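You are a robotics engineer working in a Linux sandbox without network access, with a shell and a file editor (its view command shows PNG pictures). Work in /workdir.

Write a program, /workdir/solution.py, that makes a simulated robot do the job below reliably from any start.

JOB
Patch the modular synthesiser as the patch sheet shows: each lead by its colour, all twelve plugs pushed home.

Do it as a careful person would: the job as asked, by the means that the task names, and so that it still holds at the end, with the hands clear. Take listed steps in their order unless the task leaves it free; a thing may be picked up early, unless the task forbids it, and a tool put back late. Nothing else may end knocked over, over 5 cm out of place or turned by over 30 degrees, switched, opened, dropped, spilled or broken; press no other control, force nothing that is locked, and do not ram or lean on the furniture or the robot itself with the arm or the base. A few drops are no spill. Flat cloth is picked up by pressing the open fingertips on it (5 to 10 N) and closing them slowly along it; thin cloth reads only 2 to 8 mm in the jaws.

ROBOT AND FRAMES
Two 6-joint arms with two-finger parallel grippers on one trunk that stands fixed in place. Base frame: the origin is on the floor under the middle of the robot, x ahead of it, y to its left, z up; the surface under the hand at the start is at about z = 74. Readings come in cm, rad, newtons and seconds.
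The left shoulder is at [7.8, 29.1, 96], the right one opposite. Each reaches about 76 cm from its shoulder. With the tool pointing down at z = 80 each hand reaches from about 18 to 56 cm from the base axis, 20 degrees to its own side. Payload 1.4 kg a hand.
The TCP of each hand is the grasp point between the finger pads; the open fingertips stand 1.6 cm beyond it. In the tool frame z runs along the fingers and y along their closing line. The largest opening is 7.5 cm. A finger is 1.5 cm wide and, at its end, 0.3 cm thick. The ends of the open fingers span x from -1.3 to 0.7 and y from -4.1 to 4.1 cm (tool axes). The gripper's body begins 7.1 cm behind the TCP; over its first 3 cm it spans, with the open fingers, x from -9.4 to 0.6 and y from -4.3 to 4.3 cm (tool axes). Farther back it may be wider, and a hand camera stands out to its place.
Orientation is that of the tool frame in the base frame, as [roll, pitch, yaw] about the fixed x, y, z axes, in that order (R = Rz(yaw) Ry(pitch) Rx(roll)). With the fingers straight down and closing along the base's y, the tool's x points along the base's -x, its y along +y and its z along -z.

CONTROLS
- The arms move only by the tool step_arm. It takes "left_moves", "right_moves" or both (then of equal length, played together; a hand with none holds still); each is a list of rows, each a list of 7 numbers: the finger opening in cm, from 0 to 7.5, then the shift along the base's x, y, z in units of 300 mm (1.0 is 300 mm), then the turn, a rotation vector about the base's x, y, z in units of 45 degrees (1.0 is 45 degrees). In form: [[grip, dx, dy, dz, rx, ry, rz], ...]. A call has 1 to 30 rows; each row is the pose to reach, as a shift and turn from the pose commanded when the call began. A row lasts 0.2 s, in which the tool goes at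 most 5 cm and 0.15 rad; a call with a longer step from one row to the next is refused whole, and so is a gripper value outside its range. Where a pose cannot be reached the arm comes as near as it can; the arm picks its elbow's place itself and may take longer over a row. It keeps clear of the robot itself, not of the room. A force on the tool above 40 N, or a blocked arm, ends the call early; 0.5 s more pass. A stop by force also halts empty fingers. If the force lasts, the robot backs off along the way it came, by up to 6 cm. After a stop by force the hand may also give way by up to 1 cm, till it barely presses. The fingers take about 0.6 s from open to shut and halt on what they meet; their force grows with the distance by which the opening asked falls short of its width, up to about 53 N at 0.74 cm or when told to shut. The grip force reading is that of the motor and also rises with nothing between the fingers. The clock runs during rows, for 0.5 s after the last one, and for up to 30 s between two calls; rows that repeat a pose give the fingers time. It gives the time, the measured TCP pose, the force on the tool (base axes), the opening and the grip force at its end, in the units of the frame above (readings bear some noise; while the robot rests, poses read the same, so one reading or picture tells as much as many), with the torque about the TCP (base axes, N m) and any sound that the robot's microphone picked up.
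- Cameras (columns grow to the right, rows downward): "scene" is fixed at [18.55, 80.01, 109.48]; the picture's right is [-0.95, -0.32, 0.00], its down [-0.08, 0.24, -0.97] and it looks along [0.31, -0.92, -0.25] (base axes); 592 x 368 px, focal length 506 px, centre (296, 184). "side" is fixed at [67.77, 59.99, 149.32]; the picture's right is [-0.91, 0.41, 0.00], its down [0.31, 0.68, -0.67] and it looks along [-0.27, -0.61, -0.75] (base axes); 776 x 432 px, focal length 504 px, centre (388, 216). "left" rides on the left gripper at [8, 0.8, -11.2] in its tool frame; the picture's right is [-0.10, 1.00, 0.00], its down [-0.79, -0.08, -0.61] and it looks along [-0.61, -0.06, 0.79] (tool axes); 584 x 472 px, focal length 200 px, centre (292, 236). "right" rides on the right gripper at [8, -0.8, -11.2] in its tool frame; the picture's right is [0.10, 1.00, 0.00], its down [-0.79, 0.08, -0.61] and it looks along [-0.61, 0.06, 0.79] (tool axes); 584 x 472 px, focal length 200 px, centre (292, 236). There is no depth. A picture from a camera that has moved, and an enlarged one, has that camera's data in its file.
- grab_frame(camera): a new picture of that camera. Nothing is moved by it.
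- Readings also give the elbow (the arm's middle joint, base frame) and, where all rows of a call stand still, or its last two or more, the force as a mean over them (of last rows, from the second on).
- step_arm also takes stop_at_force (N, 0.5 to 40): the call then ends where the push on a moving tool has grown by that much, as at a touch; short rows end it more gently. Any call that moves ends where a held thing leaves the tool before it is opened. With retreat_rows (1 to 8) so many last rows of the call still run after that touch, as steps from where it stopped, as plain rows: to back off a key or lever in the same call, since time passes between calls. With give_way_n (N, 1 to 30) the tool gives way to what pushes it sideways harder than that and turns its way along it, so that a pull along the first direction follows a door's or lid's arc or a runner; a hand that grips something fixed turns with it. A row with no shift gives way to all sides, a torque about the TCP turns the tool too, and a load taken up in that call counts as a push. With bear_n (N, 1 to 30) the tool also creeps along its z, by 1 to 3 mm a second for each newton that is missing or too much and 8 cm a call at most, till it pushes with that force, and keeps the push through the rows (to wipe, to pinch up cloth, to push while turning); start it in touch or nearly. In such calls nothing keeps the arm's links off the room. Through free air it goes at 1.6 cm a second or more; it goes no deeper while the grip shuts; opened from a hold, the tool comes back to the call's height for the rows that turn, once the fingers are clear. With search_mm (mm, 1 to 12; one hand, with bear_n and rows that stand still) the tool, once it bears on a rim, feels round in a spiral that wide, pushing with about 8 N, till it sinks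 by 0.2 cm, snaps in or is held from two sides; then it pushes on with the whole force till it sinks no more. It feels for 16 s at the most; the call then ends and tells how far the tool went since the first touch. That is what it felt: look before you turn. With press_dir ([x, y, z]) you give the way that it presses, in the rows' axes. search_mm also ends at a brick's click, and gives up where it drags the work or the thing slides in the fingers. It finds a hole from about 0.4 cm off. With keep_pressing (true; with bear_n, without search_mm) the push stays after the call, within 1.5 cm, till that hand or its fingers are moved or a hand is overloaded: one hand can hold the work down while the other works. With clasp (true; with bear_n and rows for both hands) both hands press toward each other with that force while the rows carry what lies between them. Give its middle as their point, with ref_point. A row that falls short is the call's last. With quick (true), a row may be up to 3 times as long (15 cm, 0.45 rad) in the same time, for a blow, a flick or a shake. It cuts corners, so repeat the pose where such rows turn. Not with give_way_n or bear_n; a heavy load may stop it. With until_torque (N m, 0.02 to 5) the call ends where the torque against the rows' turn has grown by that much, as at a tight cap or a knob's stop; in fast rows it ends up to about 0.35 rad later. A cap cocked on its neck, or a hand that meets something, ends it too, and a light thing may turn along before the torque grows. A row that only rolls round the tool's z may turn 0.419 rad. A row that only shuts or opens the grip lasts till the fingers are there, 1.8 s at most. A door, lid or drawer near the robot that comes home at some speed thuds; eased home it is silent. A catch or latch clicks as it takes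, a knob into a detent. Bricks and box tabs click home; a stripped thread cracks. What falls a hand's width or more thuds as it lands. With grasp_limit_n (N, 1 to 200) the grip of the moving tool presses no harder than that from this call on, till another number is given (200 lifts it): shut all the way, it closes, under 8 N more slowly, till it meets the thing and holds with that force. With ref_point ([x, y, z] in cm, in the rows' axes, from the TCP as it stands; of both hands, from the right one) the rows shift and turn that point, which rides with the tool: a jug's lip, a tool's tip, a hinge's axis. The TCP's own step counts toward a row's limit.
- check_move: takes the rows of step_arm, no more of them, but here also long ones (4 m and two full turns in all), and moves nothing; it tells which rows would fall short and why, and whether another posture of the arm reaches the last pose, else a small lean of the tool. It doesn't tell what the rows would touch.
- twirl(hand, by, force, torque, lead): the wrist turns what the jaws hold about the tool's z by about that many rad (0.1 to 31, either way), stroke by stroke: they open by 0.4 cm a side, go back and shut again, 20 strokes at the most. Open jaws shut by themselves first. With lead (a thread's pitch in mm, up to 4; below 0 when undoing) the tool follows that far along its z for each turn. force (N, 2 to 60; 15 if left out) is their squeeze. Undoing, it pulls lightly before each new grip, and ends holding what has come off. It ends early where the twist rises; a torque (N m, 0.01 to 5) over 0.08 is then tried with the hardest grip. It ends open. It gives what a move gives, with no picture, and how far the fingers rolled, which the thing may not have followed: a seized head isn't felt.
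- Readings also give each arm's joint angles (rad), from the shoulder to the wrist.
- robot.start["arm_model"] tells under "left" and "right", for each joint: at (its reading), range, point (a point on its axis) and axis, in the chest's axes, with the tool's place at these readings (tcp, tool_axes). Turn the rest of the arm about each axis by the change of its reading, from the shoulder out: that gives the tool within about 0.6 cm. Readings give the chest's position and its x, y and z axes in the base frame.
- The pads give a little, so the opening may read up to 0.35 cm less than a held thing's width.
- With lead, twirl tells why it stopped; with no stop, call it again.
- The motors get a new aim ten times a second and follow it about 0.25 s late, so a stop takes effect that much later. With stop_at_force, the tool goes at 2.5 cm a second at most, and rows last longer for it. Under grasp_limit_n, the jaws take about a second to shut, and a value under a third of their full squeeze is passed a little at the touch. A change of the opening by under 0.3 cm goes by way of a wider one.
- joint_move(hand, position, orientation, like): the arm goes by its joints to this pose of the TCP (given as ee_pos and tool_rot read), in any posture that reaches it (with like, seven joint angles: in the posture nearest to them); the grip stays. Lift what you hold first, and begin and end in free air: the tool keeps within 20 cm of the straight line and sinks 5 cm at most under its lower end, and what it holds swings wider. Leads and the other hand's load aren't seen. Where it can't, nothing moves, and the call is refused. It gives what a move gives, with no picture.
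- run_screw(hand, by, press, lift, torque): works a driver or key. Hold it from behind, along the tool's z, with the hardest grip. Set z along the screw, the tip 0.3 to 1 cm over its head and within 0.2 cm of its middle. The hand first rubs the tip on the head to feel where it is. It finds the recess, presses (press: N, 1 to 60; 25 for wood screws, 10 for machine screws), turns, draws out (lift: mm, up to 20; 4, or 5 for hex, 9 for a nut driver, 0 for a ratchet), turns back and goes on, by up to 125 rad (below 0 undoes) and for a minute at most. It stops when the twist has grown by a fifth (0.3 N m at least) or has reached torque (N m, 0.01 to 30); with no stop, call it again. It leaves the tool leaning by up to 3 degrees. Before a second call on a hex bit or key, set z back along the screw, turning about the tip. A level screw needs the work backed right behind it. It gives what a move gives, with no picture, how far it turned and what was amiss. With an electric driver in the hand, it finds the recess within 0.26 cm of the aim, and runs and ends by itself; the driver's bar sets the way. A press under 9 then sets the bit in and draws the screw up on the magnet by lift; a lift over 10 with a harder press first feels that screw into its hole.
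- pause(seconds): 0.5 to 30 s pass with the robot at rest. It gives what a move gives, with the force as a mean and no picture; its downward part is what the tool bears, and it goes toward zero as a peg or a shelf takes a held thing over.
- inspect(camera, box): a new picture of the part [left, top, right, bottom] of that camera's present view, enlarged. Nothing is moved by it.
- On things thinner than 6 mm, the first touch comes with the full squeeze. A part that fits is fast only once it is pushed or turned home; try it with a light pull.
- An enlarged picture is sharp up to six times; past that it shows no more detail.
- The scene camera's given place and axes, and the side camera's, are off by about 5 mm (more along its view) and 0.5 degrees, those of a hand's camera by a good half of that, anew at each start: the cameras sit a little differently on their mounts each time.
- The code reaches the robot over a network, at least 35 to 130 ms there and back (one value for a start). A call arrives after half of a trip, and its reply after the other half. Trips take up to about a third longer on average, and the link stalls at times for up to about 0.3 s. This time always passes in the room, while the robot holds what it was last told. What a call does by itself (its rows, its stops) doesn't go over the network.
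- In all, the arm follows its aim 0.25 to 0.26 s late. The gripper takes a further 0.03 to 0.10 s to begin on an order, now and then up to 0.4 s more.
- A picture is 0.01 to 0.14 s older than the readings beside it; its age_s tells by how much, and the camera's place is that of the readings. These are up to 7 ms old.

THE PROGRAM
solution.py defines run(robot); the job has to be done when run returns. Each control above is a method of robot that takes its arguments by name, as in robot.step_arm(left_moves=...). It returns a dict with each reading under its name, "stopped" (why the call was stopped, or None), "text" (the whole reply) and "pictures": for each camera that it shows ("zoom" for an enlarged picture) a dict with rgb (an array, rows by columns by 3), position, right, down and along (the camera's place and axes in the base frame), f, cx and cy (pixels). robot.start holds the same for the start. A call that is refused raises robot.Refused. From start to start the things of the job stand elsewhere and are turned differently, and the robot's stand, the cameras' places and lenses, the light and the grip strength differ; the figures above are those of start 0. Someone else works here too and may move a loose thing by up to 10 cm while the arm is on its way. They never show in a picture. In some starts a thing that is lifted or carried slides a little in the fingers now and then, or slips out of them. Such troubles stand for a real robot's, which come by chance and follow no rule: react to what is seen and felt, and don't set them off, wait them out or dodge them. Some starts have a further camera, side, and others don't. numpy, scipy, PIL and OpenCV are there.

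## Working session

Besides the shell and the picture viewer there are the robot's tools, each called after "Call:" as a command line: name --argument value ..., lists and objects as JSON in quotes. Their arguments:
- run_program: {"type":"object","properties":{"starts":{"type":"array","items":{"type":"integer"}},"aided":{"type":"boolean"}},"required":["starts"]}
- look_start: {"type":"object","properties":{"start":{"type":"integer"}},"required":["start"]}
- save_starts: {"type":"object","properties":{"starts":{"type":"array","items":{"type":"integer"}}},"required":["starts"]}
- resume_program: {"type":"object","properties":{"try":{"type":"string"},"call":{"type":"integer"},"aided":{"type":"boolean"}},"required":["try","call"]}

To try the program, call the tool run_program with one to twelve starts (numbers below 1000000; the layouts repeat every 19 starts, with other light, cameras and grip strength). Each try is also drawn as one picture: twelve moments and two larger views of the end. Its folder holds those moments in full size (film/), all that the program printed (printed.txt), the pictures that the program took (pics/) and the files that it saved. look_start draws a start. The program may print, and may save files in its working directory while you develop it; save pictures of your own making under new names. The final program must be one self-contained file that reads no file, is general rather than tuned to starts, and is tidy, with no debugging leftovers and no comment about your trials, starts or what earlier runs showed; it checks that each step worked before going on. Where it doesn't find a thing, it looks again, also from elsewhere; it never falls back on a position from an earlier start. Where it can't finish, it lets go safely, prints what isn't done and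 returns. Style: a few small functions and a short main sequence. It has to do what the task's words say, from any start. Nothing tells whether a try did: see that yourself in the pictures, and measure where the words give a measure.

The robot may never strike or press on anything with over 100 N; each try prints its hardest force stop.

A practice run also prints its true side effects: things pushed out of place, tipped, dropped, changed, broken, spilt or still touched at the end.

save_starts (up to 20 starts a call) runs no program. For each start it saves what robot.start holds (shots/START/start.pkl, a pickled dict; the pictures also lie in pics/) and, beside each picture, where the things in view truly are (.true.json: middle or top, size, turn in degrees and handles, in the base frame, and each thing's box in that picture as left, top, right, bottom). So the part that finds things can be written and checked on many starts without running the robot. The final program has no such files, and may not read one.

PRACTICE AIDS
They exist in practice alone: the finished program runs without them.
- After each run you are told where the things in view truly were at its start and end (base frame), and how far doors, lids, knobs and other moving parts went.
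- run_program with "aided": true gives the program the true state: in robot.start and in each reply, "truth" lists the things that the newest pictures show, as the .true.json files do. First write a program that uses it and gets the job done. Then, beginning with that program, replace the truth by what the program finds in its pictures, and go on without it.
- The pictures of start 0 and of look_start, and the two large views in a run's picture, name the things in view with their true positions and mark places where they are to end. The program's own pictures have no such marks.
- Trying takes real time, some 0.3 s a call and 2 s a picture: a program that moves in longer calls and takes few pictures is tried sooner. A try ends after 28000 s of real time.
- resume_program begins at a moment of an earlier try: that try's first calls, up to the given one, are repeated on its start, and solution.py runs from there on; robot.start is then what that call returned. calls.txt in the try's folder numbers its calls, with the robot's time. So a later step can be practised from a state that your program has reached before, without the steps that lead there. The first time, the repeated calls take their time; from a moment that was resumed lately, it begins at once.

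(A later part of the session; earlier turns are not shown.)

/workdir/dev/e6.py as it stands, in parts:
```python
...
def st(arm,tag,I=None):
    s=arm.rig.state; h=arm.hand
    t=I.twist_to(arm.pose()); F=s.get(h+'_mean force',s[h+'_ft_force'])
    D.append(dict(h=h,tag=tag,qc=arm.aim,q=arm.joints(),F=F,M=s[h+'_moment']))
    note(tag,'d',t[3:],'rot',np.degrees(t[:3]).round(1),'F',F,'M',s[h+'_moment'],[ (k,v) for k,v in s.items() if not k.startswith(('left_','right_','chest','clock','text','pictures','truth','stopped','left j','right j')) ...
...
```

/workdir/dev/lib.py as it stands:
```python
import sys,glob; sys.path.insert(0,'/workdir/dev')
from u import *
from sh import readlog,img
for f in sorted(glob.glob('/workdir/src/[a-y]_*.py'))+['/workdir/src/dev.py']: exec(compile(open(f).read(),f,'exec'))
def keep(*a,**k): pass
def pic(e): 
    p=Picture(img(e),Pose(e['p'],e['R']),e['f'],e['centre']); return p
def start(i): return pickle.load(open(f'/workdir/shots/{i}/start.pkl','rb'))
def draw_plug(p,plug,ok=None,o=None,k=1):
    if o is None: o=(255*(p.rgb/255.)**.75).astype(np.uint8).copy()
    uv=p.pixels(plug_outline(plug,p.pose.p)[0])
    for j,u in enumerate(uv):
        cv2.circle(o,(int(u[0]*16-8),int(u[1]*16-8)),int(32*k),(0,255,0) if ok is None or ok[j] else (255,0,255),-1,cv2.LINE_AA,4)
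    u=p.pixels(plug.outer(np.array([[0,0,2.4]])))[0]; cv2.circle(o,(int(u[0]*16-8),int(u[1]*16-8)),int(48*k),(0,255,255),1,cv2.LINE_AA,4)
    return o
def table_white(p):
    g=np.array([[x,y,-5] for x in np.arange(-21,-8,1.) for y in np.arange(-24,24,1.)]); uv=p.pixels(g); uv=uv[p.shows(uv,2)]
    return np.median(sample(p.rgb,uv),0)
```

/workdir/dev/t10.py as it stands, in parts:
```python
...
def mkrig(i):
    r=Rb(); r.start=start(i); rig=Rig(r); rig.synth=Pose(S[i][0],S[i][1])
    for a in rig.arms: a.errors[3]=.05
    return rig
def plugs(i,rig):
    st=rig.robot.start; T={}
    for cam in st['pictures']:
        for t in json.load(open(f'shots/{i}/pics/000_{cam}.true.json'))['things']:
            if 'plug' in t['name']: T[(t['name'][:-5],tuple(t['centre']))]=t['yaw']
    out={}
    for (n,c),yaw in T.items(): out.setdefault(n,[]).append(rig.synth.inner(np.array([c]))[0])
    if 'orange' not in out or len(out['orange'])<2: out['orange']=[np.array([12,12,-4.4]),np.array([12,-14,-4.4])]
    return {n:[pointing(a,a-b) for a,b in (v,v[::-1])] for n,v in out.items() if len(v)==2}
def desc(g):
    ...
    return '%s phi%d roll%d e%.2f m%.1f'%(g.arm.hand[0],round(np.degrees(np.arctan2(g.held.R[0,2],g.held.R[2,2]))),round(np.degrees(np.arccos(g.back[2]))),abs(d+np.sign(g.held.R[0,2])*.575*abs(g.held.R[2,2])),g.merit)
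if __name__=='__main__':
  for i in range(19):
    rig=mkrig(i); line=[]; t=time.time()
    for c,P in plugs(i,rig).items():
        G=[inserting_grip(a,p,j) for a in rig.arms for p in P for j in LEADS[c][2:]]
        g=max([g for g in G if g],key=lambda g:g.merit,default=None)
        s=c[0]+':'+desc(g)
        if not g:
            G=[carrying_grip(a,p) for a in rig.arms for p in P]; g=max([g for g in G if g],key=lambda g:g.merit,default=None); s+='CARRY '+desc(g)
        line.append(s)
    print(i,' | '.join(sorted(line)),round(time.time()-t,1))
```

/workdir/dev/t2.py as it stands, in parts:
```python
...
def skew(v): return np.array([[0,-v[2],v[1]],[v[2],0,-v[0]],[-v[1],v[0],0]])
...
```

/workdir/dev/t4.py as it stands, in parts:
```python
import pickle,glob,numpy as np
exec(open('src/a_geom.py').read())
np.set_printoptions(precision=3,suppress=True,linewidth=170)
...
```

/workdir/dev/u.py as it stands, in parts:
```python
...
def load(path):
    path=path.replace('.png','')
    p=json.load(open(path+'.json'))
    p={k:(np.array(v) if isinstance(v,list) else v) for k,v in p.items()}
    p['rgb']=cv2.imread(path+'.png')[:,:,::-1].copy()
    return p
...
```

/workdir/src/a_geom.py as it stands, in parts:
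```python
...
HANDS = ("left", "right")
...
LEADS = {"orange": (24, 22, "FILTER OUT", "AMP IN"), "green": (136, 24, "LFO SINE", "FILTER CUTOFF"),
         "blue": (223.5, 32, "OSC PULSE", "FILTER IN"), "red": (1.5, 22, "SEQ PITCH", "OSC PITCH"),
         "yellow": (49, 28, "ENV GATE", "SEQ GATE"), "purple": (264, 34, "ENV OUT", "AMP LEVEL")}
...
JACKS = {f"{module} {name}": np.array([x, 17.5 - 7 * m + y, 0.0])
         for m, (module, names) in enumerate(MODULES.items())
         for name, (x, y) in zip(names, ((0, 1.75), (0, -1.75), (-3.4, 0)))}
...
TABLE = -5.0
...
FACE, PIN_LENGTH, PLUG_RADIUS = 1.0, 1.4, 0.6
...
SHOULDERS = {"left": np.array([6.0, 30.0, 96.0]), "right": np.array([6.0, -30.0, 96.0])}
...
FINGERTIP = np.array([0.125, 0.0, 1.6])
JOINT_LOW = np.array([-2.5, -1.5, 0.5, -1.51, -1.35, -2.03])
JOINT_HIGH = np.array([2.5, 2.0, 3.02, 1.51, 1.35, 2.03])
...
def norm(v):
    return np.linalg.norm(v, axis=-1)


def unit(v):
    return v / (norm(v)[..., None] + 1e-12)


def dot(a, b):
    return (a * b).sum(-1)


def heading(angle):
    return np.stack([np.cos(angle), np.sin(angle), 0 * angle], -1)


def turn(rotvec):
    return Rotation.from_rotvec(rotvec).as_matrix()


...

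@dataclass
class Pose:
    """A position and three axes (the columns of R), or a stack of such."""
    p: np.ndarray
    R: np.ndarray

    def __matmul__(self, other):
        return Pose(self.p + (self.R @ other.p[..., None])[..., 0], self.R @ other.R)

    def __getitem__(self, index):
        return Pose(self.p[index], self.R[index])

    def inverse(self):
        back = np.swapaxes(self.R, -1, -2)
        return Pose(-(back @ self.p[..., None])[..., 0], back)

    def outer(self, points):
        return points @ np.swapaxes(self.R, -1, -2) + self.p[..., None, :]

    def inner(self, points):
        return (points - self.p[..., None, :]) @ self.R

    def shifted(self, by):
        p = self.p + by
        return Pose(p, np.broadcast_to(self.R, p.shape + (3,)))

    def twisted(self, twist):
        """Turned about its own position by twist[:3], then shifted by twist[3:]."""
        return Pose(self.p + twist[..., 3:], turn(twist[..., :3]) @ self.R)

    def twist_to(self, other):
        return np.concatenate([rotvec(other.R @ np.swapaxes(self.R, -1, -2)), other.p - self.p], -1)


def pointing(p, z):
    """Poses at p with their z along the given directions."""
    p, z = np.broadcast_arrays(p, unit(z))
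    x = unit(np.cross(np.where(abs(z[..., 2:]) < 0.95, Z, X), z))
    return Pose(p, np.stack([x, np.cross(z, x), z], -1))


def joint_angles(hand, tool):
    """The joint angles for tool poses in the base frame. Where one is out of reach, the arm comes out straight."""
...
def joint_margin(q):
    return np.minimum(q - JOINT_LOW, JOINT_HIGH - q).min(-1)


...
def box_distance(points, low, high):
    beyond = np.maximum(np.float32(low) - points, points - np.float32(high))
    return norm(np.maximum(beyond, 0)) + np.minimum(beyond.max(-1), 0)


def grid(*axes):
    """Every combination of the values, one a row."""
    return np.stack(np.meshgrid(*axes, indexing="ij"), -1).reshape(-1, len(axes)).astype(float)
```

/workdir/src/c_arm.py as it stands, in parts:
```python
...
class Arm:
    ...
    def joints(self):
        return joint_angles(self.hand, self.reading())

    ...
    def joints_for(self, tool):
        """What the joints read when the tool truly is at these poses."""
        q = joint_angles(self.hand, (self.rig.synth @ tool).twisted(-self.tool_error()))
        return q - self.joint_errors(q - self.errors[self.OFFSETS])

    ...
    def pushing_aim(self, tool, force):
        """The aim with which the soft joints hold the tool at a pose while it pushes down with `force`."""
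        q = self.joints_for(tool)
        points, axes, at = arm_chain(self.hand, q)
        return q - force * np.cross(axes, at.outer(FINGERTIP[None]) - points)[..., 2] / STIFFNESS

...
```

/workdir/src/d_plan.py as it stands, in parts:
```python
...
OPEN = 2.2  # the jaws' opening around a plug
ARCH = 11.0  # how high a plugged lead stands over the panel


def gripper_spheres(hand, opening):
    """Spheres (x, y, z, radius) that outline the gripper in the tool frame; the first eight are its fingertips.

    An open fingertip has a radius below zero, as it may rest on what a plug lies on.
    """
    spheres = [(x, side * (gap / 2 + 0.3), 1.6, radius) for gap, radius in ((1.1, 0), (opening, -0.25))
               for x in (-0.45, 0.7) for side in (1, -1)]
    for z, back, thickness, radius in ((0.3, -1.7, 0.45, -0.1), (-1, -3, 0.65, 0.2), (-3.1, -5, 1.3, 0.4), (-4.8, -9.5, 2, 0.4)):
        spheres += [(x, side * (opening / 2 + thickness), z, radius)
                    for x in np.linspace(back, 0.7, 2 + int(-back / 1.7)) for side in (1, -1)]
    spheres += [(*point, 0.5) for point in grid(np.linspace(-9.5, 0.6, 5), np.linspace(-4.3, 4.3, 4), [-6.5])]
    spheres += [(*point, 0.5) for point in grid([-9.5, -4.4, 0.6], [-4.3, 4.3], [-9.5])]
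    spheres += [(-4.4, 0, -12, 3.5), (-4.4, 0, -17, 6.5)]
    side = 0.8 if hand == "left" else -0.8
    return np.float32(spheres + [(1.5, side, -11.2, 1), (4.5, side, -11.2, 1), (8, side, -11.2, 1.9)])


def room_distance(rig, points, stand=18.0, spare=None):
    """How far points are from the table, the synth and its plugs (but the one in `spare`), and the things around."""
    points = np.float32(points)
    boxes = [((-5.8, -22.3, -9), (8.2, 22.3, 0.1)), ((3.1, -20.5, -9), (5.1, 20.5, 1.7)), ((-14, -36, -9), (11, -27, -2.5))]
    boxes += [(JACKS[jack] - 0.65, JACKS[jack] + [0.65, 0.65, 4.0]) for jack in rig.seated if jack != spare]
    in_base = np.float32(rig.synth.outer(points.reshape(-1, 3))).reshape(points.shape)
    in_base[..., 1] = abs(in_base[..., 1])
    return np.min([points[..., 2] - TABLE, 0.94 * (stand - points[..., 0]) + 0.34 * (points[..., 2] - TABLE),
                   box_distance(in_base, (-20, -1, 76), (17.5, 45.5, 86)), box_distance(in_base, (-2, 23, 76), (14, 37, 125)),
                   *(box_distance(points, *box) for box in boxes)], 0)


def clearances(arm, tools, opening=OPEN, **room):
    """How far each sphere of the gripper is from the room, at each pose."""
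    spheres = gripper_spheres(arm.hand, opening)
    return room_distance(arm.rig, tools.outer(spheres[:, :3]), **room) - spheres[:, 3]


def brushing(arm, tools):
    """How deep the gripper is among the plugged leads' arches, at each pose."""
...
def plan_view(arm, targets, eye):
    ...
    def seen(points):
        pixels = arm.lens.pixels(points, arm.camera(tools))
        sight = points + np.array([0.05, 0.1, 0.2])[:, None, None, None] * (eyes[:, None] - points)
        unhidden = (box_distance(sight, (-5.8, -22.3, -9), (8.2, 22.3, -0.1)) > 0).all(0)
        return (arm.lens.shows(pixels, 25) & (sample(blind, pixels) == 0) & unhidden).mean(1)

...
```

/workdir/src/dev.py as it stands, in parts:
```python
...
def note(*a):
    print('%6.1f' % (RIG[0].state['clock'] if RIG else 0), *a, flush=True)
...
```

```bash
cd /workdir; cat > dev/t11.py <<'E'
exec(open('/workdir/dev/t10.py').read().split("if __name__")[0])
JOINT_LOW[2]=0.40
rng=np.random.default_rng(0)
R=Rotation.random(120000,random_state=1).as_matrix(); R=R[(R[:,2,2]<-0.45)&(R[:,0,2]>-.1)]
yv=R[:,:,1]; skew=np.degrees(np.arcsin(abs(unit(yv*[1,1,0])[:,1]))); tilt=np.degrees(np.arcsin(abs(yv[:,2])))
rig=mkrig(0); a=rig.arms[0]
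for xo in (11,12,13,14,16,19):
  for sx,by in ((54,8),(54,14),(54,22),(51,10),(51,20)):
    rig.synth=Pose(np.array([sx,by-12,79.]),np.eye(3)); P=np.array([xo,12,-5.])
    tip=np.array([[x,y,1.6] for x in(-.45,.7) for y in (-.9,.9)])
    low=(R@tip.T)[:,2].min(1)-(R@FINGERTIP)[:,2]
    T=Pose(P-low[:,None]*Z-R@FINGERTIP,R)
    ok=np.flatnonzero(joint_margin(a.joints_for(T))>0.0)
    out=[]
    for lo,hi in ((0,20),(20,40),(40,55),(55,70),(70,90)):
        k=ok[(skew[ok]>=lo)&(skew[ok]<hi)]
        w=min(7,(1.15*np.sin(np.radians(hi*.5+lo*.5))+1.7)/np.cos(np.radians(hi*.5+lo*.5))) if lo<70 else 0.2
        c=clearances(a,T[k],w,stand=25)[:,14:].min(1) if len(k) else np.zeros(0); k=k[c>-.2]
        if len(k):
            j=k[np.argmin(tilt[k])]; q=a.joints_for(T[j]); out.append('n%4d tilt%2d el%2d roll%4d'%(len(k),tilt[j],np.degrees(np.arccos(-R[j,2,2])),np.degrees(q[5])))
        else: out.append(' '*26)
    print(xo,'d=%.0f'%np.hypot(sx+xo-6,30-by),'az%2d'%np.degrees(np.arctan2(30-by,sx+xo-6)),' | '.join(out))
E
python3 dev/t11.py
```

```text
11 d=63 az20                            |                            |                            |                            |                           
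11 d=61 az15                            |                            |                            |                            |                           
11 d=60 az 7                            |                            |                            |                            | n   4 tilt 0 el25 roll  -8
11 d=59 az19                            |                            |                            | n   1 tilt22 el35 roll   0 | n  23 tilt 0 el25 roll -19
11 d=57 az10                            |                            |                            | n   4 tilt13 el27 roll  11 | n  71 tilt 0 el25 roll -10
12 d=64 az20                            |                            |                            |                            | n   2 tilt16 el34 roll -18
12 d=62 az14                            |                            |                            |                            | n  20 tilt 0 el30 roll -11
12 d=61 az 7 n   3 tilt12 el25 roll  68 |                            |                            |                            | n  47 tilt 0 el30 roll  -4
12 d=60 az19 n  16 tilt 9 el26 roll  52 | n   8 tilt 7 el38 roll  35 |                            |                            | n  73 tilt 0 el30 roll -15
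12 d=58 az 9 n  67 tilt 1 el28 roll  61 | n  12 tilt 7 el39 roll  54 |                            | n   2 tilt 3 el21 roll  10 | n 144 tilt 0 el25 roll -10
13 d=65 az19                            |                            |                            |                            |                           
13 d=63 az14 n   1 tilt20 el20 roll-104 |                            |                            |                            | n  15 tilt 1 el32 roll -14
13 d=62 az 7 n   5 tilt18 el19 roll -87 |                            |                            | n   5 tilt 0 el29 roll  14 | n  59 tilt 0 el30 roll  -4
13 d=61 az19 n  32 tilt 0 el45 roll  49 | n  15 tilt 2 el32 roll  40 |                            | n   5 tilt 0 el29 roll   3 | n  72 tilt 0 el30 roll -15
13 d=59 az 9 n 117 tilt 0 el45 roll  61 | n  43 tilt 0 el29 roll  47 | n  16 tilt 2 el25 roll  35 | n  20 tilt 0 el29 roll  12 | n 153 tilt 0 el25 roll -10
14 d=66 az19                            | n   1 tilt 0 el48 roll  32 |                            |                            | n   3 tilt26 el38 roll -34
14 d=64 az14 n  25 tilt18 el37 roll  68 | n   4 tilt 0 el48 roll  38 |                            |                            | n   8 tilt14 el33 roll -31
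14 d=63 az 7 n  71 tilt18 el31 roll  71 | n  10 tilt 0 el48 roll  47 |                            | n   8 tilt 5 el32 roll -27 | n  34 tilt 1 el32 roll  -7
14 d=62 az18 n 105 tilt 6 el40 roll  52 | n  47 tilt 0 el49 roll  45 | n   4 tilt20 el26 roll -53 | n  20 tilt 6 el31 roll -38 | n  45 tilt 1 el32 roll -18
14 d=60 az 9 n 224 tilt 6 el43 roll  74 | n  86 tilt 0 el49 roll  58 | n  19 tilt 3 el24 roll  25 | n  46 tilt 1 el25 roll  19 | n 127 tilt 0 el25 roll  -9
16 d=68 az18 n  24 tilt14 el56 roll  53 | n   7 tilt 2 el53 roll  25 | n   1 tilt42 el43 roll -64 |                            |                           
16 d=66 az14 n  57 tilt14 el56 roll  59 | n  21 tilt 1 el53 roll  41 | n   3 tilt33 el35 roll -61 |                            |                           
16 d=64 az 7 n  81 tilt15 el49 roll  65 | n  33 tilt 2 el53 roll  39 | n   7 tilt30 el32 roll -56 |                            |                           
16 d=64 az18 n 204 tilt 2 el53 roll  49 | n 113 tilt 0 el48 roll  34 | n  27 tilt11 el53 roll  20 | n   9 tilt24 el30 roll -52 |                           
16 d=62 az 9 n 342 tilt 6 el50 roll  63 | n 178 tilt 0 el48 roll  44 | n  55 tilt11 el53 roll  30 | n  23 tilt13 el28 roll  21 |                           
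19 d=71 az18 n  84 tilt29 el58 roll  61 | n  28 tilt13 el53 roll  32 | n   1 tilt13 el55 roll  31 |                            |                           
19 d=69 az13 n 183 tilt23 el53 roll  62 | n  75 tilt11 el49 roll  37 | n   2 tilt 4 el54 roll  29 |                            |                           
19 d=67 az 6 n 294 tilt23 el50 roll  67 | n 117 tilt11 el49 roll  43 | n  10 tilt 4 el54 roll  35 |                            |                           
19 d=67 az17 n 348 tilt14 el56 roll  55 | n 175 tilt 2 el53 roll  27 | n  11 tilt 4 el54 roll  26 |                            |                           
19 d=65 az 8 n 540 tilt14 el56 roll  66 | n 285 tilt 2 el53 roll  37 | n  49 tilt 4 el54 roll  34 | n   1 tilt19 el36 roll  29 |                           
```

```bash
cd /workdir; cat > dev/t12.py <<'E'
exec(open('/workdir/dev/t10.py').read().split("if __name__")[0])
for i in range(19):
    rig=mkrig(i); out={}
    for cam in rig.robot.start['pictures']:
        for t in json.load(open(f'shots/{i}/pics/000_{cam}.true.json'))['things']:
            if t['name'] in('orange patch lead','green patch lead'): out[t['name'][0]]=t
    s=''
    for k in 'og':
        if k not in out: s+=k+' none'; continue
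        t=out[k]; C=np.unique(np.array(t['corners']),axis=0); c=rig.synth.inner(C); m=rig.synth.inner(np.array([t['centre']]))[0]
        s+='  '+k+' mid %.1f '%m[0]+' '.join('(%.1f,%5.1f d%.0f)'%(a[0],a[1],min(norm((b-SHOULDERS[h])[:2]) for h in HANDS)) for a,b in zip(c,C))
    print(i,s)
E
python3 dev/t12.py
```

```text
0   o mid 11.3 (11.1,  5.7 d61) (11.5,-16.3 d63)  g mid 16.5 (16.2,-12.0 d69) (16.5, 12.0 d65)
1   o mid 13.1 (14.1,  6.0 d68) (12.2,-16.0 d64)  g mid 16.7 (17.5, 16.4 d66) (15.7, -7.6 d68)
2   o mid 12.8 (12.1, 15.4 d48) (13.5, -6.7 d57)  g mid 15.6 (14.8, 18.6 d50) (16.4, -5.3 d59)
3   o mid 12.4 (12.0,-11.2 d58) (12.9, 10.7 d62)  g mid 16.1 (15.6,-18.6 d60) (16.4,  5.4 d68)
4   o mid 11.9 (11.4,-10.8 d60) (12.5, 11.2 d59)  g mid 15.8 (15.7,  4.7 d65) (15.8,-19.3 d62)
5   o mid 13.5 (11.9, -6.9 d62) (14.8, 14.9 d62)  g mid 13.5 (10.0,  0.8 d63) (15.8,-22.3 d62)
6   o mid 14.5 (15.3,-10.6 d62) (13.9, 11.4 d69)  g mid 19.5 (17.6,  6.3 d70) (21.2,-17.4 d67)
7   o mid 13.2 (12.7, 16.5 d48) (13.8, -5.5 d54)  g mid 16.8 (16.4,  3.9 d53) (17.2,-20.0 d64)
8   o mid 16.8 (15.4,  9.2 d68) (18.1,-12.7 d64)  g mid 19.2 (19.1, -6.1 d66) (19.3, 17.9 d71)
9   o mid 12.0 (11.3, -9.9 d64) (12.6, 12.1 d65)  g mid 13.8 (14.3,  1.8 d70) (13.2,-22.2 d64)
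10   o mid 12.6 (13.5,-11.0 d64) (11.6, 10.9 d62)  g mid 19.9 (19.6, -3.2 d73) (20.1, 20.8 d70)
11   o mid 12.6 (13.8, -5.7 d61) (11.4, 16.2 d67)  g mid 15.4 (16.6, -4.3 d64) (13.9, 19.6 d71)
12   o mid 15.0 (14.8,  2.3 d66) (15.1, 24.2 d64)  g mid 18.7 (18.7, -4.7 d67) (18.5, 19.3 d68)
13   o mid 12.9 (14.0,  6.1 d51) (11.8,-15.8 d62)  g mid 17.0 (17.7, 13.8 d51) (16.1,-10.2 d61)
14   o mid 12.4 (12.4, -4.3 d64) (12.3, 17.6 d63)  g mid 16.8 (17.1, -6.0 d68) (16.4, 18.0 d67)
15   o mid 12.6 (11.5,-11.7 d63) (13.7, 10.2 d67)  g mid 16.0 (16.9, 10.8 d69) (15.0,-13.1 d66)
16   o mid 13.2 (12.5, 12.6 d51) (13.9, -9.4 d65)  g mid 17.1 (17.1, 24.9 d51) (16.9,  1.0 d60)
17   o mid 14.7 (14.4,-16.3 d61) (15.0,  5.7 d66)  g mid 17.8 (17.9,-10.7 d64) (17.4, 13.3 d71)
18   o mid 13.8 (11.0,  3.6 d63) (15.4,-17.8 d67)  g mid 14.5 (12.5, 22.1 d61) (15.7, -1.6 d70)
```

```bash
cd /workdir; cat > dev/t13.py <<'E'
exec(open('/workdir/dev/t10.py').read().split("if __name__")[0])
JOINT_LOW[2]=0.36
def pts(w):
    P=[]
    for z in np.arange(1.6,-7.1,-.5):
        t=np.interp(-z,[-1.6,1,5.3,7.1],[.3,.65,2.1,2.3]); back=np.interp(-z,[-1.6,3.1,4.8],[-.45,-5,-9.5])
        for x in np.linspace(back,.7,5):
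            for s in(1,-1): P.append((x,s*(w/2+t),z,0))
    P+=[(*p,0) for p in grid(np.linspace(-9.4,.6,7),[-4.3,-2,0,2,4.3],[-7.1,-8.5,-10])]
    P+=[(-4.4,0,-12,3),(-4.4,0,-17,5),(8,.8,-11.2,1.4),(5,.8,-11.2,.5),(2,.8,-11.2,.5)]
    return np.array(P,np.float32)
def room(P):
    return np.minimum(np.minimum(box_distance(P,(-5.8,-22.3,-9),(8.1,22.3,0)),box_distance(P,(3.2,-20.5,-9),(5,20.5,1.5))),P[...,2]+5.6)
rig=mkrig(0); a=rig.arms[0]
def best(xo,sx,by,maxskew,h):
    rig.synth=Pose(np.array([sx,by-12,79.]),np.eye(3)); P=np.array([xo,12,-5.+h]); rng=np.random.default_rng(0)
    R=Rotation.random(30000,random_state=1).as_matrix(); R=R[(R[:,2,2]<-0.3)&(R[:,0,2]>-.1)]
    for it in range(4):
        yv=R[:,:,1]; skew=np.degrees(np.arcsin(abs(unit(yv*[1,1,0])[:,1]))); R=R[skew<maxskew]
        tip=np.array([[x,0,1.6] for x in(-.45,.7)]); low=(R@tip.T)[:,2].min(1)-(R@FINGERTIP)[:,2]
        T=Pose(P-low[:,None]*Z-R@FINGERTIP,R); ok=joint_margin(a.joints_for(T))>0; T=T[ok]
        if not ok.any(): return ' '*30
        S_=pts(1.7+maxskew/40); c=(room(T.outer(S_[:,:3]))-S_[:,3])[:,20:].min(1); k=np.argsort(-c)[:20]
        B=T.R[k]; R=np.vstack([B,turn(rng.normal(0,.08/(it+1),(1500,3)))@B[rng.integers(0,len(B),1500)]])
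    r=B[0]; q=a.joints_for(T[k[0]])
    return 'c%5.2f tilt%2d el%2d sk%2d roll%4d'%(c[k[0]],np.degrees(np.arcsin(abs(r[2,1]))),np.degrees(np.arccos(-r[2,2])),np.degrees(np.arcsin(abs(unit(r[:,1]*[1,1,0])[1]))),np.degrees(q[5]))
for xo in (11,11.5,12.3,13.5):
  for sx,by in ((54,14),(54,22),(56,14),(56,22)):
    print(xo,'d=%.1f'%np.hypot(sx+xo-6,30-by),'az%2d'%np.degrees(np.arctan2(30-by,sx+xo-6)),' | '.join(best(xo,sx,by,m,h) for m,h in ((15,.35),(35,.35),(35,.6),(55,.6))))
E
python3 dev/t13.py
```

```text
11 d=61.1 az15 c-0.41 tilt16 el31 sk10 roll  88 | c-0.59 tilt16 el34 sk 9 roll  88 | c-0.55 tilt17 el37 sk 9 roll  90 | c-0.24 tilt31 el53 sk48 roll  11
11 d=59.5 az 7 c-0.34 tilt15 el28 sk10 roll  97 | c-0.53 tilt14 el27 sk 6 roll  92 | c-0.45 tilt13 el23 sk 2 roll  86 | c-0.33 tilt18 el39 sk54 roll  22
11 d=63.1 az14 c-0.70 tilt21 el32 sk11 roll  89 | c-0.89 tilt21 el35 sk 9 roll  89 | c-0.84 tilt21 el38 sk 8 roll  89 | c-0.50 tilt30 el56 sk48 roll   8
11 d=61.5 az 7 c-0.62 tilt18 el27 sk 6 roll  90 | c-0.81 tilt18 el29 sk 7 roll  93 | c-0.73 tilt17 el26 sk 1 roll  85 | c-0.63 tilt28 el57 sk48 roll  17
11.5 d=61.6 az15 c-0.24 tilt17 el34 sk 8 roll  88 | c-0.42 tilt17 el34 sk 9 roll  88 | c-0.28 tilt17 el31 sk 9 roll  87 | c-0.07 tilt31 el56 sk46 roll  11
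11.5 d=60.0 az 7 c-0.17 tilt15 el28 sk 7 roll  93 | c-0.32 tilt14 el22 sk 2 roll  85 | c-0.18 tilt14 el24 sk 5 roll  89 | c-0.15 tilt12 el36 sk54 roll  24
11.5 d=63.5 az14 c-0.59 tilt23 el39 sk10 roll  92 | c-0.75 tilt22 el37 sk 8 roll  88 | c-0.61 tilt22 el32 sk10 roll  88 | c-0.37 tilt31 el60 sk45 roll   7
11.5 d=62.0 az 7 c-0.49 tilt18 el23 sk 0 roll  81 | c-0.63 tilt18 el25 sk 0 roll  84 | c-0.47 tilt19 el26 sk 5 roll  89 | c-0.42 tilt 9 el38 sk54 roll  24
12.3 d=62.4 az14 c 0.10 tilt19 el34 sk 7 roll  86 | c-0.07 tilt20 el36 sk11 roll  92 | c 0.10 tilt19 el30 sk 9 roll  87 | c 0.17 tilt23 el52 sk43 roll  18
12.3 d=60.8 az 7 c 0.23 tilt16 el27 sk 5 roll  90 | c 0.07 tilt16 el28 sk 6 roll  92 | c 0.21 tilt18 el30 sk 9 roll  96 | c 0.09 tilt 2 el30 sk54 roll  26
12.3 d=64.3 az14 c-0.25 tilt23 el35 sk 8 roll  87 | c-0.43 tilt24 el36 sk10 roll  89 | c-0.28 tilt24 el32 sk 9 roll  87 | c-0.17 tilt19 el54 sk44 roll  16
12.3 d=62.8 az 7 c-0.14 tilt20 el29 sk 4 roll  89 | c-0.28 tilt21 el30 sk 6 roll  91 | c-0.13 tilt22 el32 sk 9 roll  95 | c-0.18 tilt 4 el36 sk54 roll  25
13.5 d=63.5 az14 c 0.74 tilt22 el35 sk 8 roll  87 | c 0.52 tilt22 el36 sk 8 roll  88 | c 0.62 tilt23 el39 sk10 roll  91 | c 0.51 tilt18 el54 sk39 roll  21
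13.5 d=62.0 az 7 c 0.87 tilt19 el29 sk 7 roll  92 | c 0.63 tilt19 el25 sk 5 roll  89 | c 0.79 tilt19 el28 sk 7 roll  92 | c 0.54 tilt20 el29 sk 8 roll  93
13.5 d=65.5 az14 c 0.21 tilt26 el37 sk 6 roll  86 | c 0.04 tilt26 el38 sk 7 roll  86 | c 0.17 tilt27 el38 sk10 roll  90 | c 0.12 tilt16 el57 sk41 roll  18
13.5 d=64.0 az 7 c 0.37 tilt24 el32 sk 6 roll  92 | c 0.16 tilt24 el32 sk 6 roll  92 | c 0.26 tilt23 el29 sk 5 roll  89 | c 0.11 tilt23 el31 sk 5 roll  90
```

```bash
cd /workdir; python3 - <<'E'
s=open('src/a_geom.py').read()
s=s.replace("JOINT_LOW = np.array([-2.5, -1.5, 0.5,","JOINT_LOW = np.array([-2.5, -1.5, 0.4,")
open('src/a_geom.py','w').write(s)
s=open('src/d_plan.py').read()
a=s.index('def gripper_spheres'); b=s.index('def room_distance')
s=s[:a]+'''def gripper_spheres(hand, opening):
    """Spheres (x, y, z, radius) that outline the gripper in the tool frame; the first TIPS are on its fingertips.

    An open fingertip has a radius below zero, as it may rest on what a plug lies on.
    """
    spheres = [(x, side * (gap / 2 + 0.3), 1.6, radius) for gap, radius in ((1.1, 0), (opening, -0.3))
               for x in (-0.45, 0.7) for side in (1, -1)]
    for z in (0.5, -0.6, -1.6, -2.6, -3.6, -4.8, -6):
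        back = np.interp(z, (-4.8, -3.1, 1.6), (-9.5, -5, -0.45))
        thickness = np.interp(z, (-5.3, -1, 1.6), (2.1, 0.65, 0.3))
        spheres += [(x, side * (opening / 2 + thickness), z, 0)
                    for x in np.linspace(back, 0.7, 2 + int(-back / 2)) for side in (1, -1)]
    spheres += [(*point, 0.2) for point in grid(np.linspace(-9.4, 0.6, 5), np.linspace(-4.3, 4.3, 4), [-7.1])]
    spheres += [(*point, 0.2) for point in grid([-9.4, -4.4, 0.6], [-4.3, 4.3], [-10])]
    spheres += [(-4.4, 0, -12, 3.3), (-4.4, 0, -17, 6)]
    side = 0.8 if hand == "left" else -0.8
    return np.float32(spheres + [(1.5, side, -11.2, 0.7), (4.5, side, -11.2, 0.7), (8, side, -11.2, 1.6)])


'''+s[b:]
s=s.replace('''ARCH = 11.0  # how high a plugged lead stands over the panel
''','''ARCH = 11.0  # how high a plugged lead stands over the panel
TIPS = 12
CASE = (-5.8, -22.3, -9), (8.1, 22.3, 0)
''')
s=s.replace("[((-5.8, -22.3, -9), (8.2, 22.3, 0.1)), ((3.1, -20.5, -9), (5.1, 20.5, 1.7))","[CASE, ((3.2, -20.5, -9), (5, 20.5, 1.6))")
s=s.replace("(box_distance(sight, (-5.8, -22.3, -9), (8.2, 22.3, -0.1)) > 0)","(box_distance(sight, *CASE) > 0)")
a=s.index('@dataclass\nclass Grip'); 
s=s[:a]+'''@dataclass
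class Grip:
    """A way to take a plug: its pose in the shut jaws, the tool's pose, the way back from there, and the opening."""
    arm: Arm
    plug: Pose
    held: Pose
    tool: Pose
    back: np.ndarray
    opening: float
    merit: float


def held_plug(angle, depth):
    """A plug in the tool frame, at `angle` from the fingers toward the camera, their tips `depth` past its axis."""
    pin = np.stack([np.sin(angle), 0 * angle, np.cos(angle)], -1)
    side = np.cross(Y, pin)
    sunk = np.sign(angle) * (depth - 0.575 * abs(np.cos(angle)))
    return Pose(FINGERTIP + 0.15 * pin + sunk[..., None] * side, np.stack([side, Y + 0 * pin, pin], -1))


def spun(plug, rolls):
    return plug @ Pose(np.zeros((len(rolls), 3)), turn(np.outer(rolls, Z)))


def stand_behind(plug):
    """Where the patch sheet's stand may begin."""
    return max(18.0, plug.p[0] + 2.5)


def best_grip(arm, plug, angles, skew, bonus, spare=None):
    """The best grip on a plug, or None.

    It is sought over the roll about the plug, the plug's angle in the jaws (in the range `angles`, each worth
    bonus(angle)), the jaws' skew to the plug, the fingertips' depth, and a shift aside that keeps a finger off a wall.
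    """
    rng, room = arm.rig.random, dict(spare=spare, stand=stand_behind(plug))
    low, high = np.array([[-4, 4], angles, [-skew, skew], [0.05, 0.75], [-0.9, 0.9]]).T

    def grips(options):
        roll, angle, skews, depth, aside = options.T
        held = held_plug(angle, depth)
        lying = spun(plug, roll) @ Pose(np.outer(aside, Y), turn(np.outer(skews, X)))
        back = unit(lying.R[..., 0] * np.sign(angle)[:, None] - 0.3 * aside[:, None] * lying.R[..., 1])
        return held, lying @ held.inverse(), back

    def merits(options):
        _, tools, back = grips(options)
        _, angle, skews, depth, aside = options.T
        q, rise = arm.joints_for(tools), tools.shifted(2.5 * back)
        margin = np.minimum(joint_margin(q), joint_margin(arm.joints_for(rise)) + 0.05)
        gaps = clearances(arm, tools, OPEN + 2 * np.median(abs(skews)), **room)
        fault = (np.maximum(-gaps.min(1), 0) + 5 * np.maximum(-margin, 0)
                 + np.maximum(1.5 - room_distance(arm.rig, plug.p + 4 * back, **room), 0))
        return (bonus(angle) + 4 * np.minimum(margin, 0.2) + 2 * np.minimum(gaps[:, TIPS:].min(1), 0.7)
                + 3 * np.minimum(depth, 0.6) + 0.5 * depth - 1.5 * abs(skews) - abs(aside) - 12 * fault
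                - 2 * brushing(arm, tools) - 0.1 * abs(q - arm.joints()).max(1)), fault

    options = rng.uniform(low, high, (12000 if skew else 3000, 5)) * [1, 1, 1, 1, 0.5]
    reach = joint_margin(joint_angles(arm.hand, arm.rig.synth @ grips(options)[1]))
    options = options[(reach > -0.06) & (bonus(options[:, 1]) > -9)][:500]
    if not len(options):
        return None
    for size in (0.2, 0.12, 0.07, 0.04, 0.02):
        best = options[np.argsort(-merits(options)[0])[:8]]
        nearby = best[rng.integers(len(best), size=130)] + size * rng.normal(0, [0.7, 0.8, 1, 1.2, 2.5], (130, 5))
        options = np.clip(np.vstack([best, nearby]), low, high)
    merit, fault = merits(options)
    k = np.argmax(merit)
    held, tool, back = (value[k] for value in grips(options))
    grip = Grip(arm, plug, held, tool, back, OPEN + 2 * abs(options[k, 2]), merit[k])
    grip.text = '%s phi%d roll%d skew%d e%.2f aside%.2f gap%.2f fault%.2f m%.1f' % (arm.hand[0], np.degrees(options[k, 1]), np.degrees(np.arccos(back[2])), np.degrees(options[k, 2]), options[k, 3], options[k, 4], clearances(arm, tool[None], grip.opening, **room)[0, TIPS:].min(), fault[k], merit[k])  # DEV
    return grip if fault[k] < (0.35 if skew else 0.05) else None


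def best_seat(arm, held, jack):
    """The best of a held plug's poses when it is home in a jack, and its merit."""
    plugs = spun(pointing(JACKS[jack] + FACE * Z, -Z), np.radians(np.arange(0, 360, 6)))
    tools = plugs @ held.inverse()
    ahead = unit(tools.R[..., 2] * [1, 1, 0])
    plugs, tools, ahead = (values[ahead[:, 0] > 0] for values in (plugs, tools, ahead))
    margin = np.min([joint_margin(arm.joints_for(tools.shifted(by))) for by in (0 * Z, 6 * Z, -4 * ahead)]
                    + [joint_margin(arm.pushing_aim(tools, 18)) + 0.1], 0)
    gap = clearances(arm, tools, spare=jack)[:, TIPS:].min(1)
    merit = 4 * np.minimum(margin, 0.2) + 2 * np.minimum(gap - 0.9, 0) - 2 * brushing(arm, tools) + 0.8 * ahead[:, 0]
    merit[(margin < 0.01) | (gap < 0.1)] = -10
    return plugs[np.argmax(merit)], merit.max()


def inserting_grips(arm, plugs, jack, spare=None):
    """For each plug, the best grip with which the arm can both take it and push it into the jack, or None."""
    angles = np.radians([25, 40, 52, 60, 66, 71, 75])
    worth = np.array([best_seat(arm, held_plug(angle, 0.55), jack)[1] for angle in angles])
    worth = np.where(worth > -10, worth - 3 * (angles - np.radians(48)) ** 2, -200)
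    return [best_grip(arm, plug, angles[[0, -1]], 0, lambda angle: np.interp(angle, angles, worth), spare) for plug in plugs]


def carrying_grip(arm, plug):
    return best_grip(arm, plug, (-2.6, 2.6), 0.7, lambda angle: -20.0 * (abs(angle) < 0.4))


def best_place(grip, clutter, other, length):
    """Where to lay a held plug so that it can be taken again for inserting, or None.

    It lies clear of the `clutter` of other leads, and points away from the jack `other` if its lead is plugged in there.
    """
    arm = grip.arm
    x, y, yaw = grid([-18, -16.5, -15, -13.5, -12, -3.3, -2.3], np.arange(-20, 21, 2), np.radians(np.arange(0, 360, 15))).T
    pins = heading(yaw)
    plugs = Pose(np.stack([x, y, np.where(x > -5, 0, TABLE) + PLUG_RADIUS], 1), np.stack([Z + 0 * pins, np.cross(pins, Z), pins], -1))
    if other is None:
        tail = plugs.p - (length + 2) * pins
        merit = -0.4 * np.maximum(abs(tail[:, 1]) - 20, 0) - 4 * abs(pins[:, 0])
    else:
        away = (plugs.p - other) * [1, 1, 0]
        merit = 6 * (dot(unit(away), pins) - 1) - 0.3 * abs(norm(away) - (length - 9)) - 3 * np.maximum(norm(away) - length + 6, 0)
    flip = Pose(0 * Z, turn(np.pi * Z * (grip.held.R[0, 2] < 0)))
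    tools, again = plugs @ flip @ grip.held.inverse(), plugs @ held_plug(np.radians(66), 0.5).inverse()
    margin = np.minimum(*(joint_margin(arm.joints_for(poses)) for poses in (tools, again)))
    some = np.flatnonzero(margin > 0.03)
    some = some[np.argsort(-merit[some])[:300]]
    merit = merit[some] + 4 * np.minimum(margin[some], 0.2)
    for poses in (tools[some], again[some]):
        merit += 6 * np.minimum(clearances(arm, poses)[:, TIPS:].min(1) - 0.5, 0) - 2 * brushing(arm, poses)
    merit += np.minimum(norm(plugs.p[some, None] - clutter).min(1, initial=9), 2.2)
    note('place', plugs.p[some[np.argmax(merit)]], pins[some[np.argmax(merit)]], '%.1f' % merit.max()) if len(some) else None  # DEV
    return (plugs @ flip)[some[np.argmax(merit)]] if len(some) else None
'''
open('src/d_plan.py','w').write(s)
s=open('dev/t10.py').read()
a=s.index("    if 'orange' not in out"); b=s.index("if __name__")
s=s[:a]+'''    for cam in st['pictures']:
        for t in json.load(open(f'shots/{i}/pics/000_{cam}.true.json'))['things']:
            if t['name'] in('orange patch lead','green patch lead'):
                a,b=rig.synth.inner(np.unique(np.array(t['corners']),axis=0)); out[t['name'].split()[0]]=[a+2.2*unit(a-b),b+2.2*unit(b-a)]
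    return {n:[pointing(a,a-b) for a,b in (v,v[::-1])] for n,v in out.items() if len(v)==2}
def desc(g): return g.text if g else '-'
'''+'''if __name__=='__main__':
  for i in range(19):
    rig=mkrig(i); line=[]; t=time.time()
    for c,P in plugs(i,rig).items():
        if c not in sys.argv[1:]: continue
        G=[g for a in rig.arms for j in LEADS[c][2:] for g in inserting_grips(a,P,j)]
        g=max([g for g in G if g],key=lambda g:g.merit,default=None)
        s=c[0]+':'+desc(g)
        if not g:
            G=[carrying_grip(a,p) for a in rig.arms for p in P]; g=max([g for g in G if g],key=lambda g:g.merit,default=None); s+='CARRY '+desc(g)
        line.append(s.ljust(72))
    print(i,' | '.join(sorted(line)),round(time.time()-t,1))
'''
open('dev/t10.py','w').write(s)
E
python3 dev/t10.py orange green
```

```text
0 g:l phi73 roll53 skew0 e0.57 aside0.72 gap0.13 fault0.00 m2.3            | o:-CARRY r phi129 roll27 skew-1 e0.54 aside-0.56 gap0.01 fault0.01 m1.7  2.1
1 g:-CARRY l phi136 roll36 skew6 e0.56 aside0.66 gap0.88 fault0.00 m3.1    | o:-CARRY l phi136 roll37 skew5 e0.61 aside0.89 gap0.65 fault0.00 m2.9    1.9
2 g:l phi67 roll9 skew0 e0.45 aside0.00 gap0.70 fault0.00 m4.9             | o:l phi71 roll4 skew0 e0.52 aside-0.03 gap0.74 fault0.00 m4.9            1.3
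3 g:r phi69 roll41 skew0 e0.60 aside-0.71 gap0.69 fault0.00 m4.6           | o:-CARRY r phi-89 roll20 skew0 e0.55 aside0.57 gap0.70 fault0.00 m3.4    2.3
4 g:r phi71 roll49 skew0 e0.73 aside-0.90 gap0.36 fault0.00 m3.6           | o:-CARRY l phi115 roll13 skew0 e0.48 aside0.16 gap0.87 fault0.00 m3.5    2.1
5 g:r phi68 roll39 skew0 e0.66 aside-0.87 gap0.32 fault0.00 m3.7           | o:-CARRY l phi92 roll39 skew2 e0.59 aside0.71 gap0.88 fault0.00 m3.3     1.9
6 g:r phi70 roll56 skew0 e0.61 aside-0.90 gap0.65 fault0.00 m4.3           | o:r phi73 roll48 skew0 e0.75 aside-0.90 gap0.08 fault0.00 m2.2           1.2
7 g:l phi69 roll40 skew0 e0.60 aside0.70 gap0.74 fault0.00 m4.7            | o:l phi60 roll2 skew0 e0.55 aside0.02 gap0.73 fault0.00 m5.4             1.2
8 g:r phi75 roll60 skew0 e0.59 aside-0.82 gap0.45 fault0.00 m1.7           | o:r phi70 roll48 skew0 e0.60 aside-0.76 gap0.69 fault0.00 m4.4           1.0
9 g:-CARRY r phi120 roll40 skew-8 e0.54 aside-0.90 gap0.68 fault0.00 m2.7  | o:-CARRY l phi137 roll3 skew40 e0.26 aside0.25 gap0.05 fault0.00 m0.3    2.0
10 g:l phi75 roll62 skew0 e0.59 aside0.80 gap0.07 fault0.00 m1.0            | o:-CARRY r phi-100 roll34 skew-4 e0.54 aside0.57 gap0.72 fault0.00 m3.2  1.5
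11 g:r phi68 roll53 skew0 e0.53 aside-0.84 gap0.01 fault0.00 m2.3           | o:-CARRY r phi105 roll35 skew0 e0.59 aside-0.71 gap1.18 fault0.00 m3.4   1.7
12 g:-CARRY l phi-73 roll56 skew0 e0.61 aside-0.78 gap0.88 fault0.00 m3.4   | o:-CARRY r phi135 roll38 skew3 e0.60 aside-0.71 gap0.69 fault0.00 m3.3   2.0
13 g:l phi62 roll9 skew0 e0.46 aside-0.00 gap0.83 fault0.00 m5.0            | o:l phi65 roll28 skew0 e0.61 aside0.88 gap0.50 fault0.00 m4.2            1.3
14 g:-CARRY l phi116 roll45 skew2 e0.54 aside0.82 gap0.93 fault0.00 m3.0    | o:-CARRY l phi140 roll24 skew11 e0.50 aside0.68 gap0.62 fault0.00 m2.6   2.3
15 g:-CARRY l phi116 roll53 skew0 e0.59 aside0.87 gap0.77 fault0.00 m3.3    | o:-CARRY l phi138 roll34 skew5 e0.58 aside0.82 gap0.51 fault0.00 m2.5    1.9
16 g:l phi70 roll7 skew0 e0.49 aside0.03 gap0.79 fault0.00 m4.9             | o:l phi72 roll27 skew0 e0.61 aside0.85 gap0.27 fault0.00 m2.8            1.1
17 g:r phi70 roll54 skew0 e0.61 aside-0.90 gap0.69 fault0.00 m4.3           | o:r phi63 roll42 skew0 e0.63 aside0.90 gap0.58 fault0.00 m4.3            1.1
18 g:l phi59 roll49 skew0 e0.06 aside-0.90 gap0.02 fault0.00 m0.7           | o:-CARRY r phi117 roll48 skew-6 e0.57 aside-0.90 gap0.86 fault0.00 m2.9  1.5
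```

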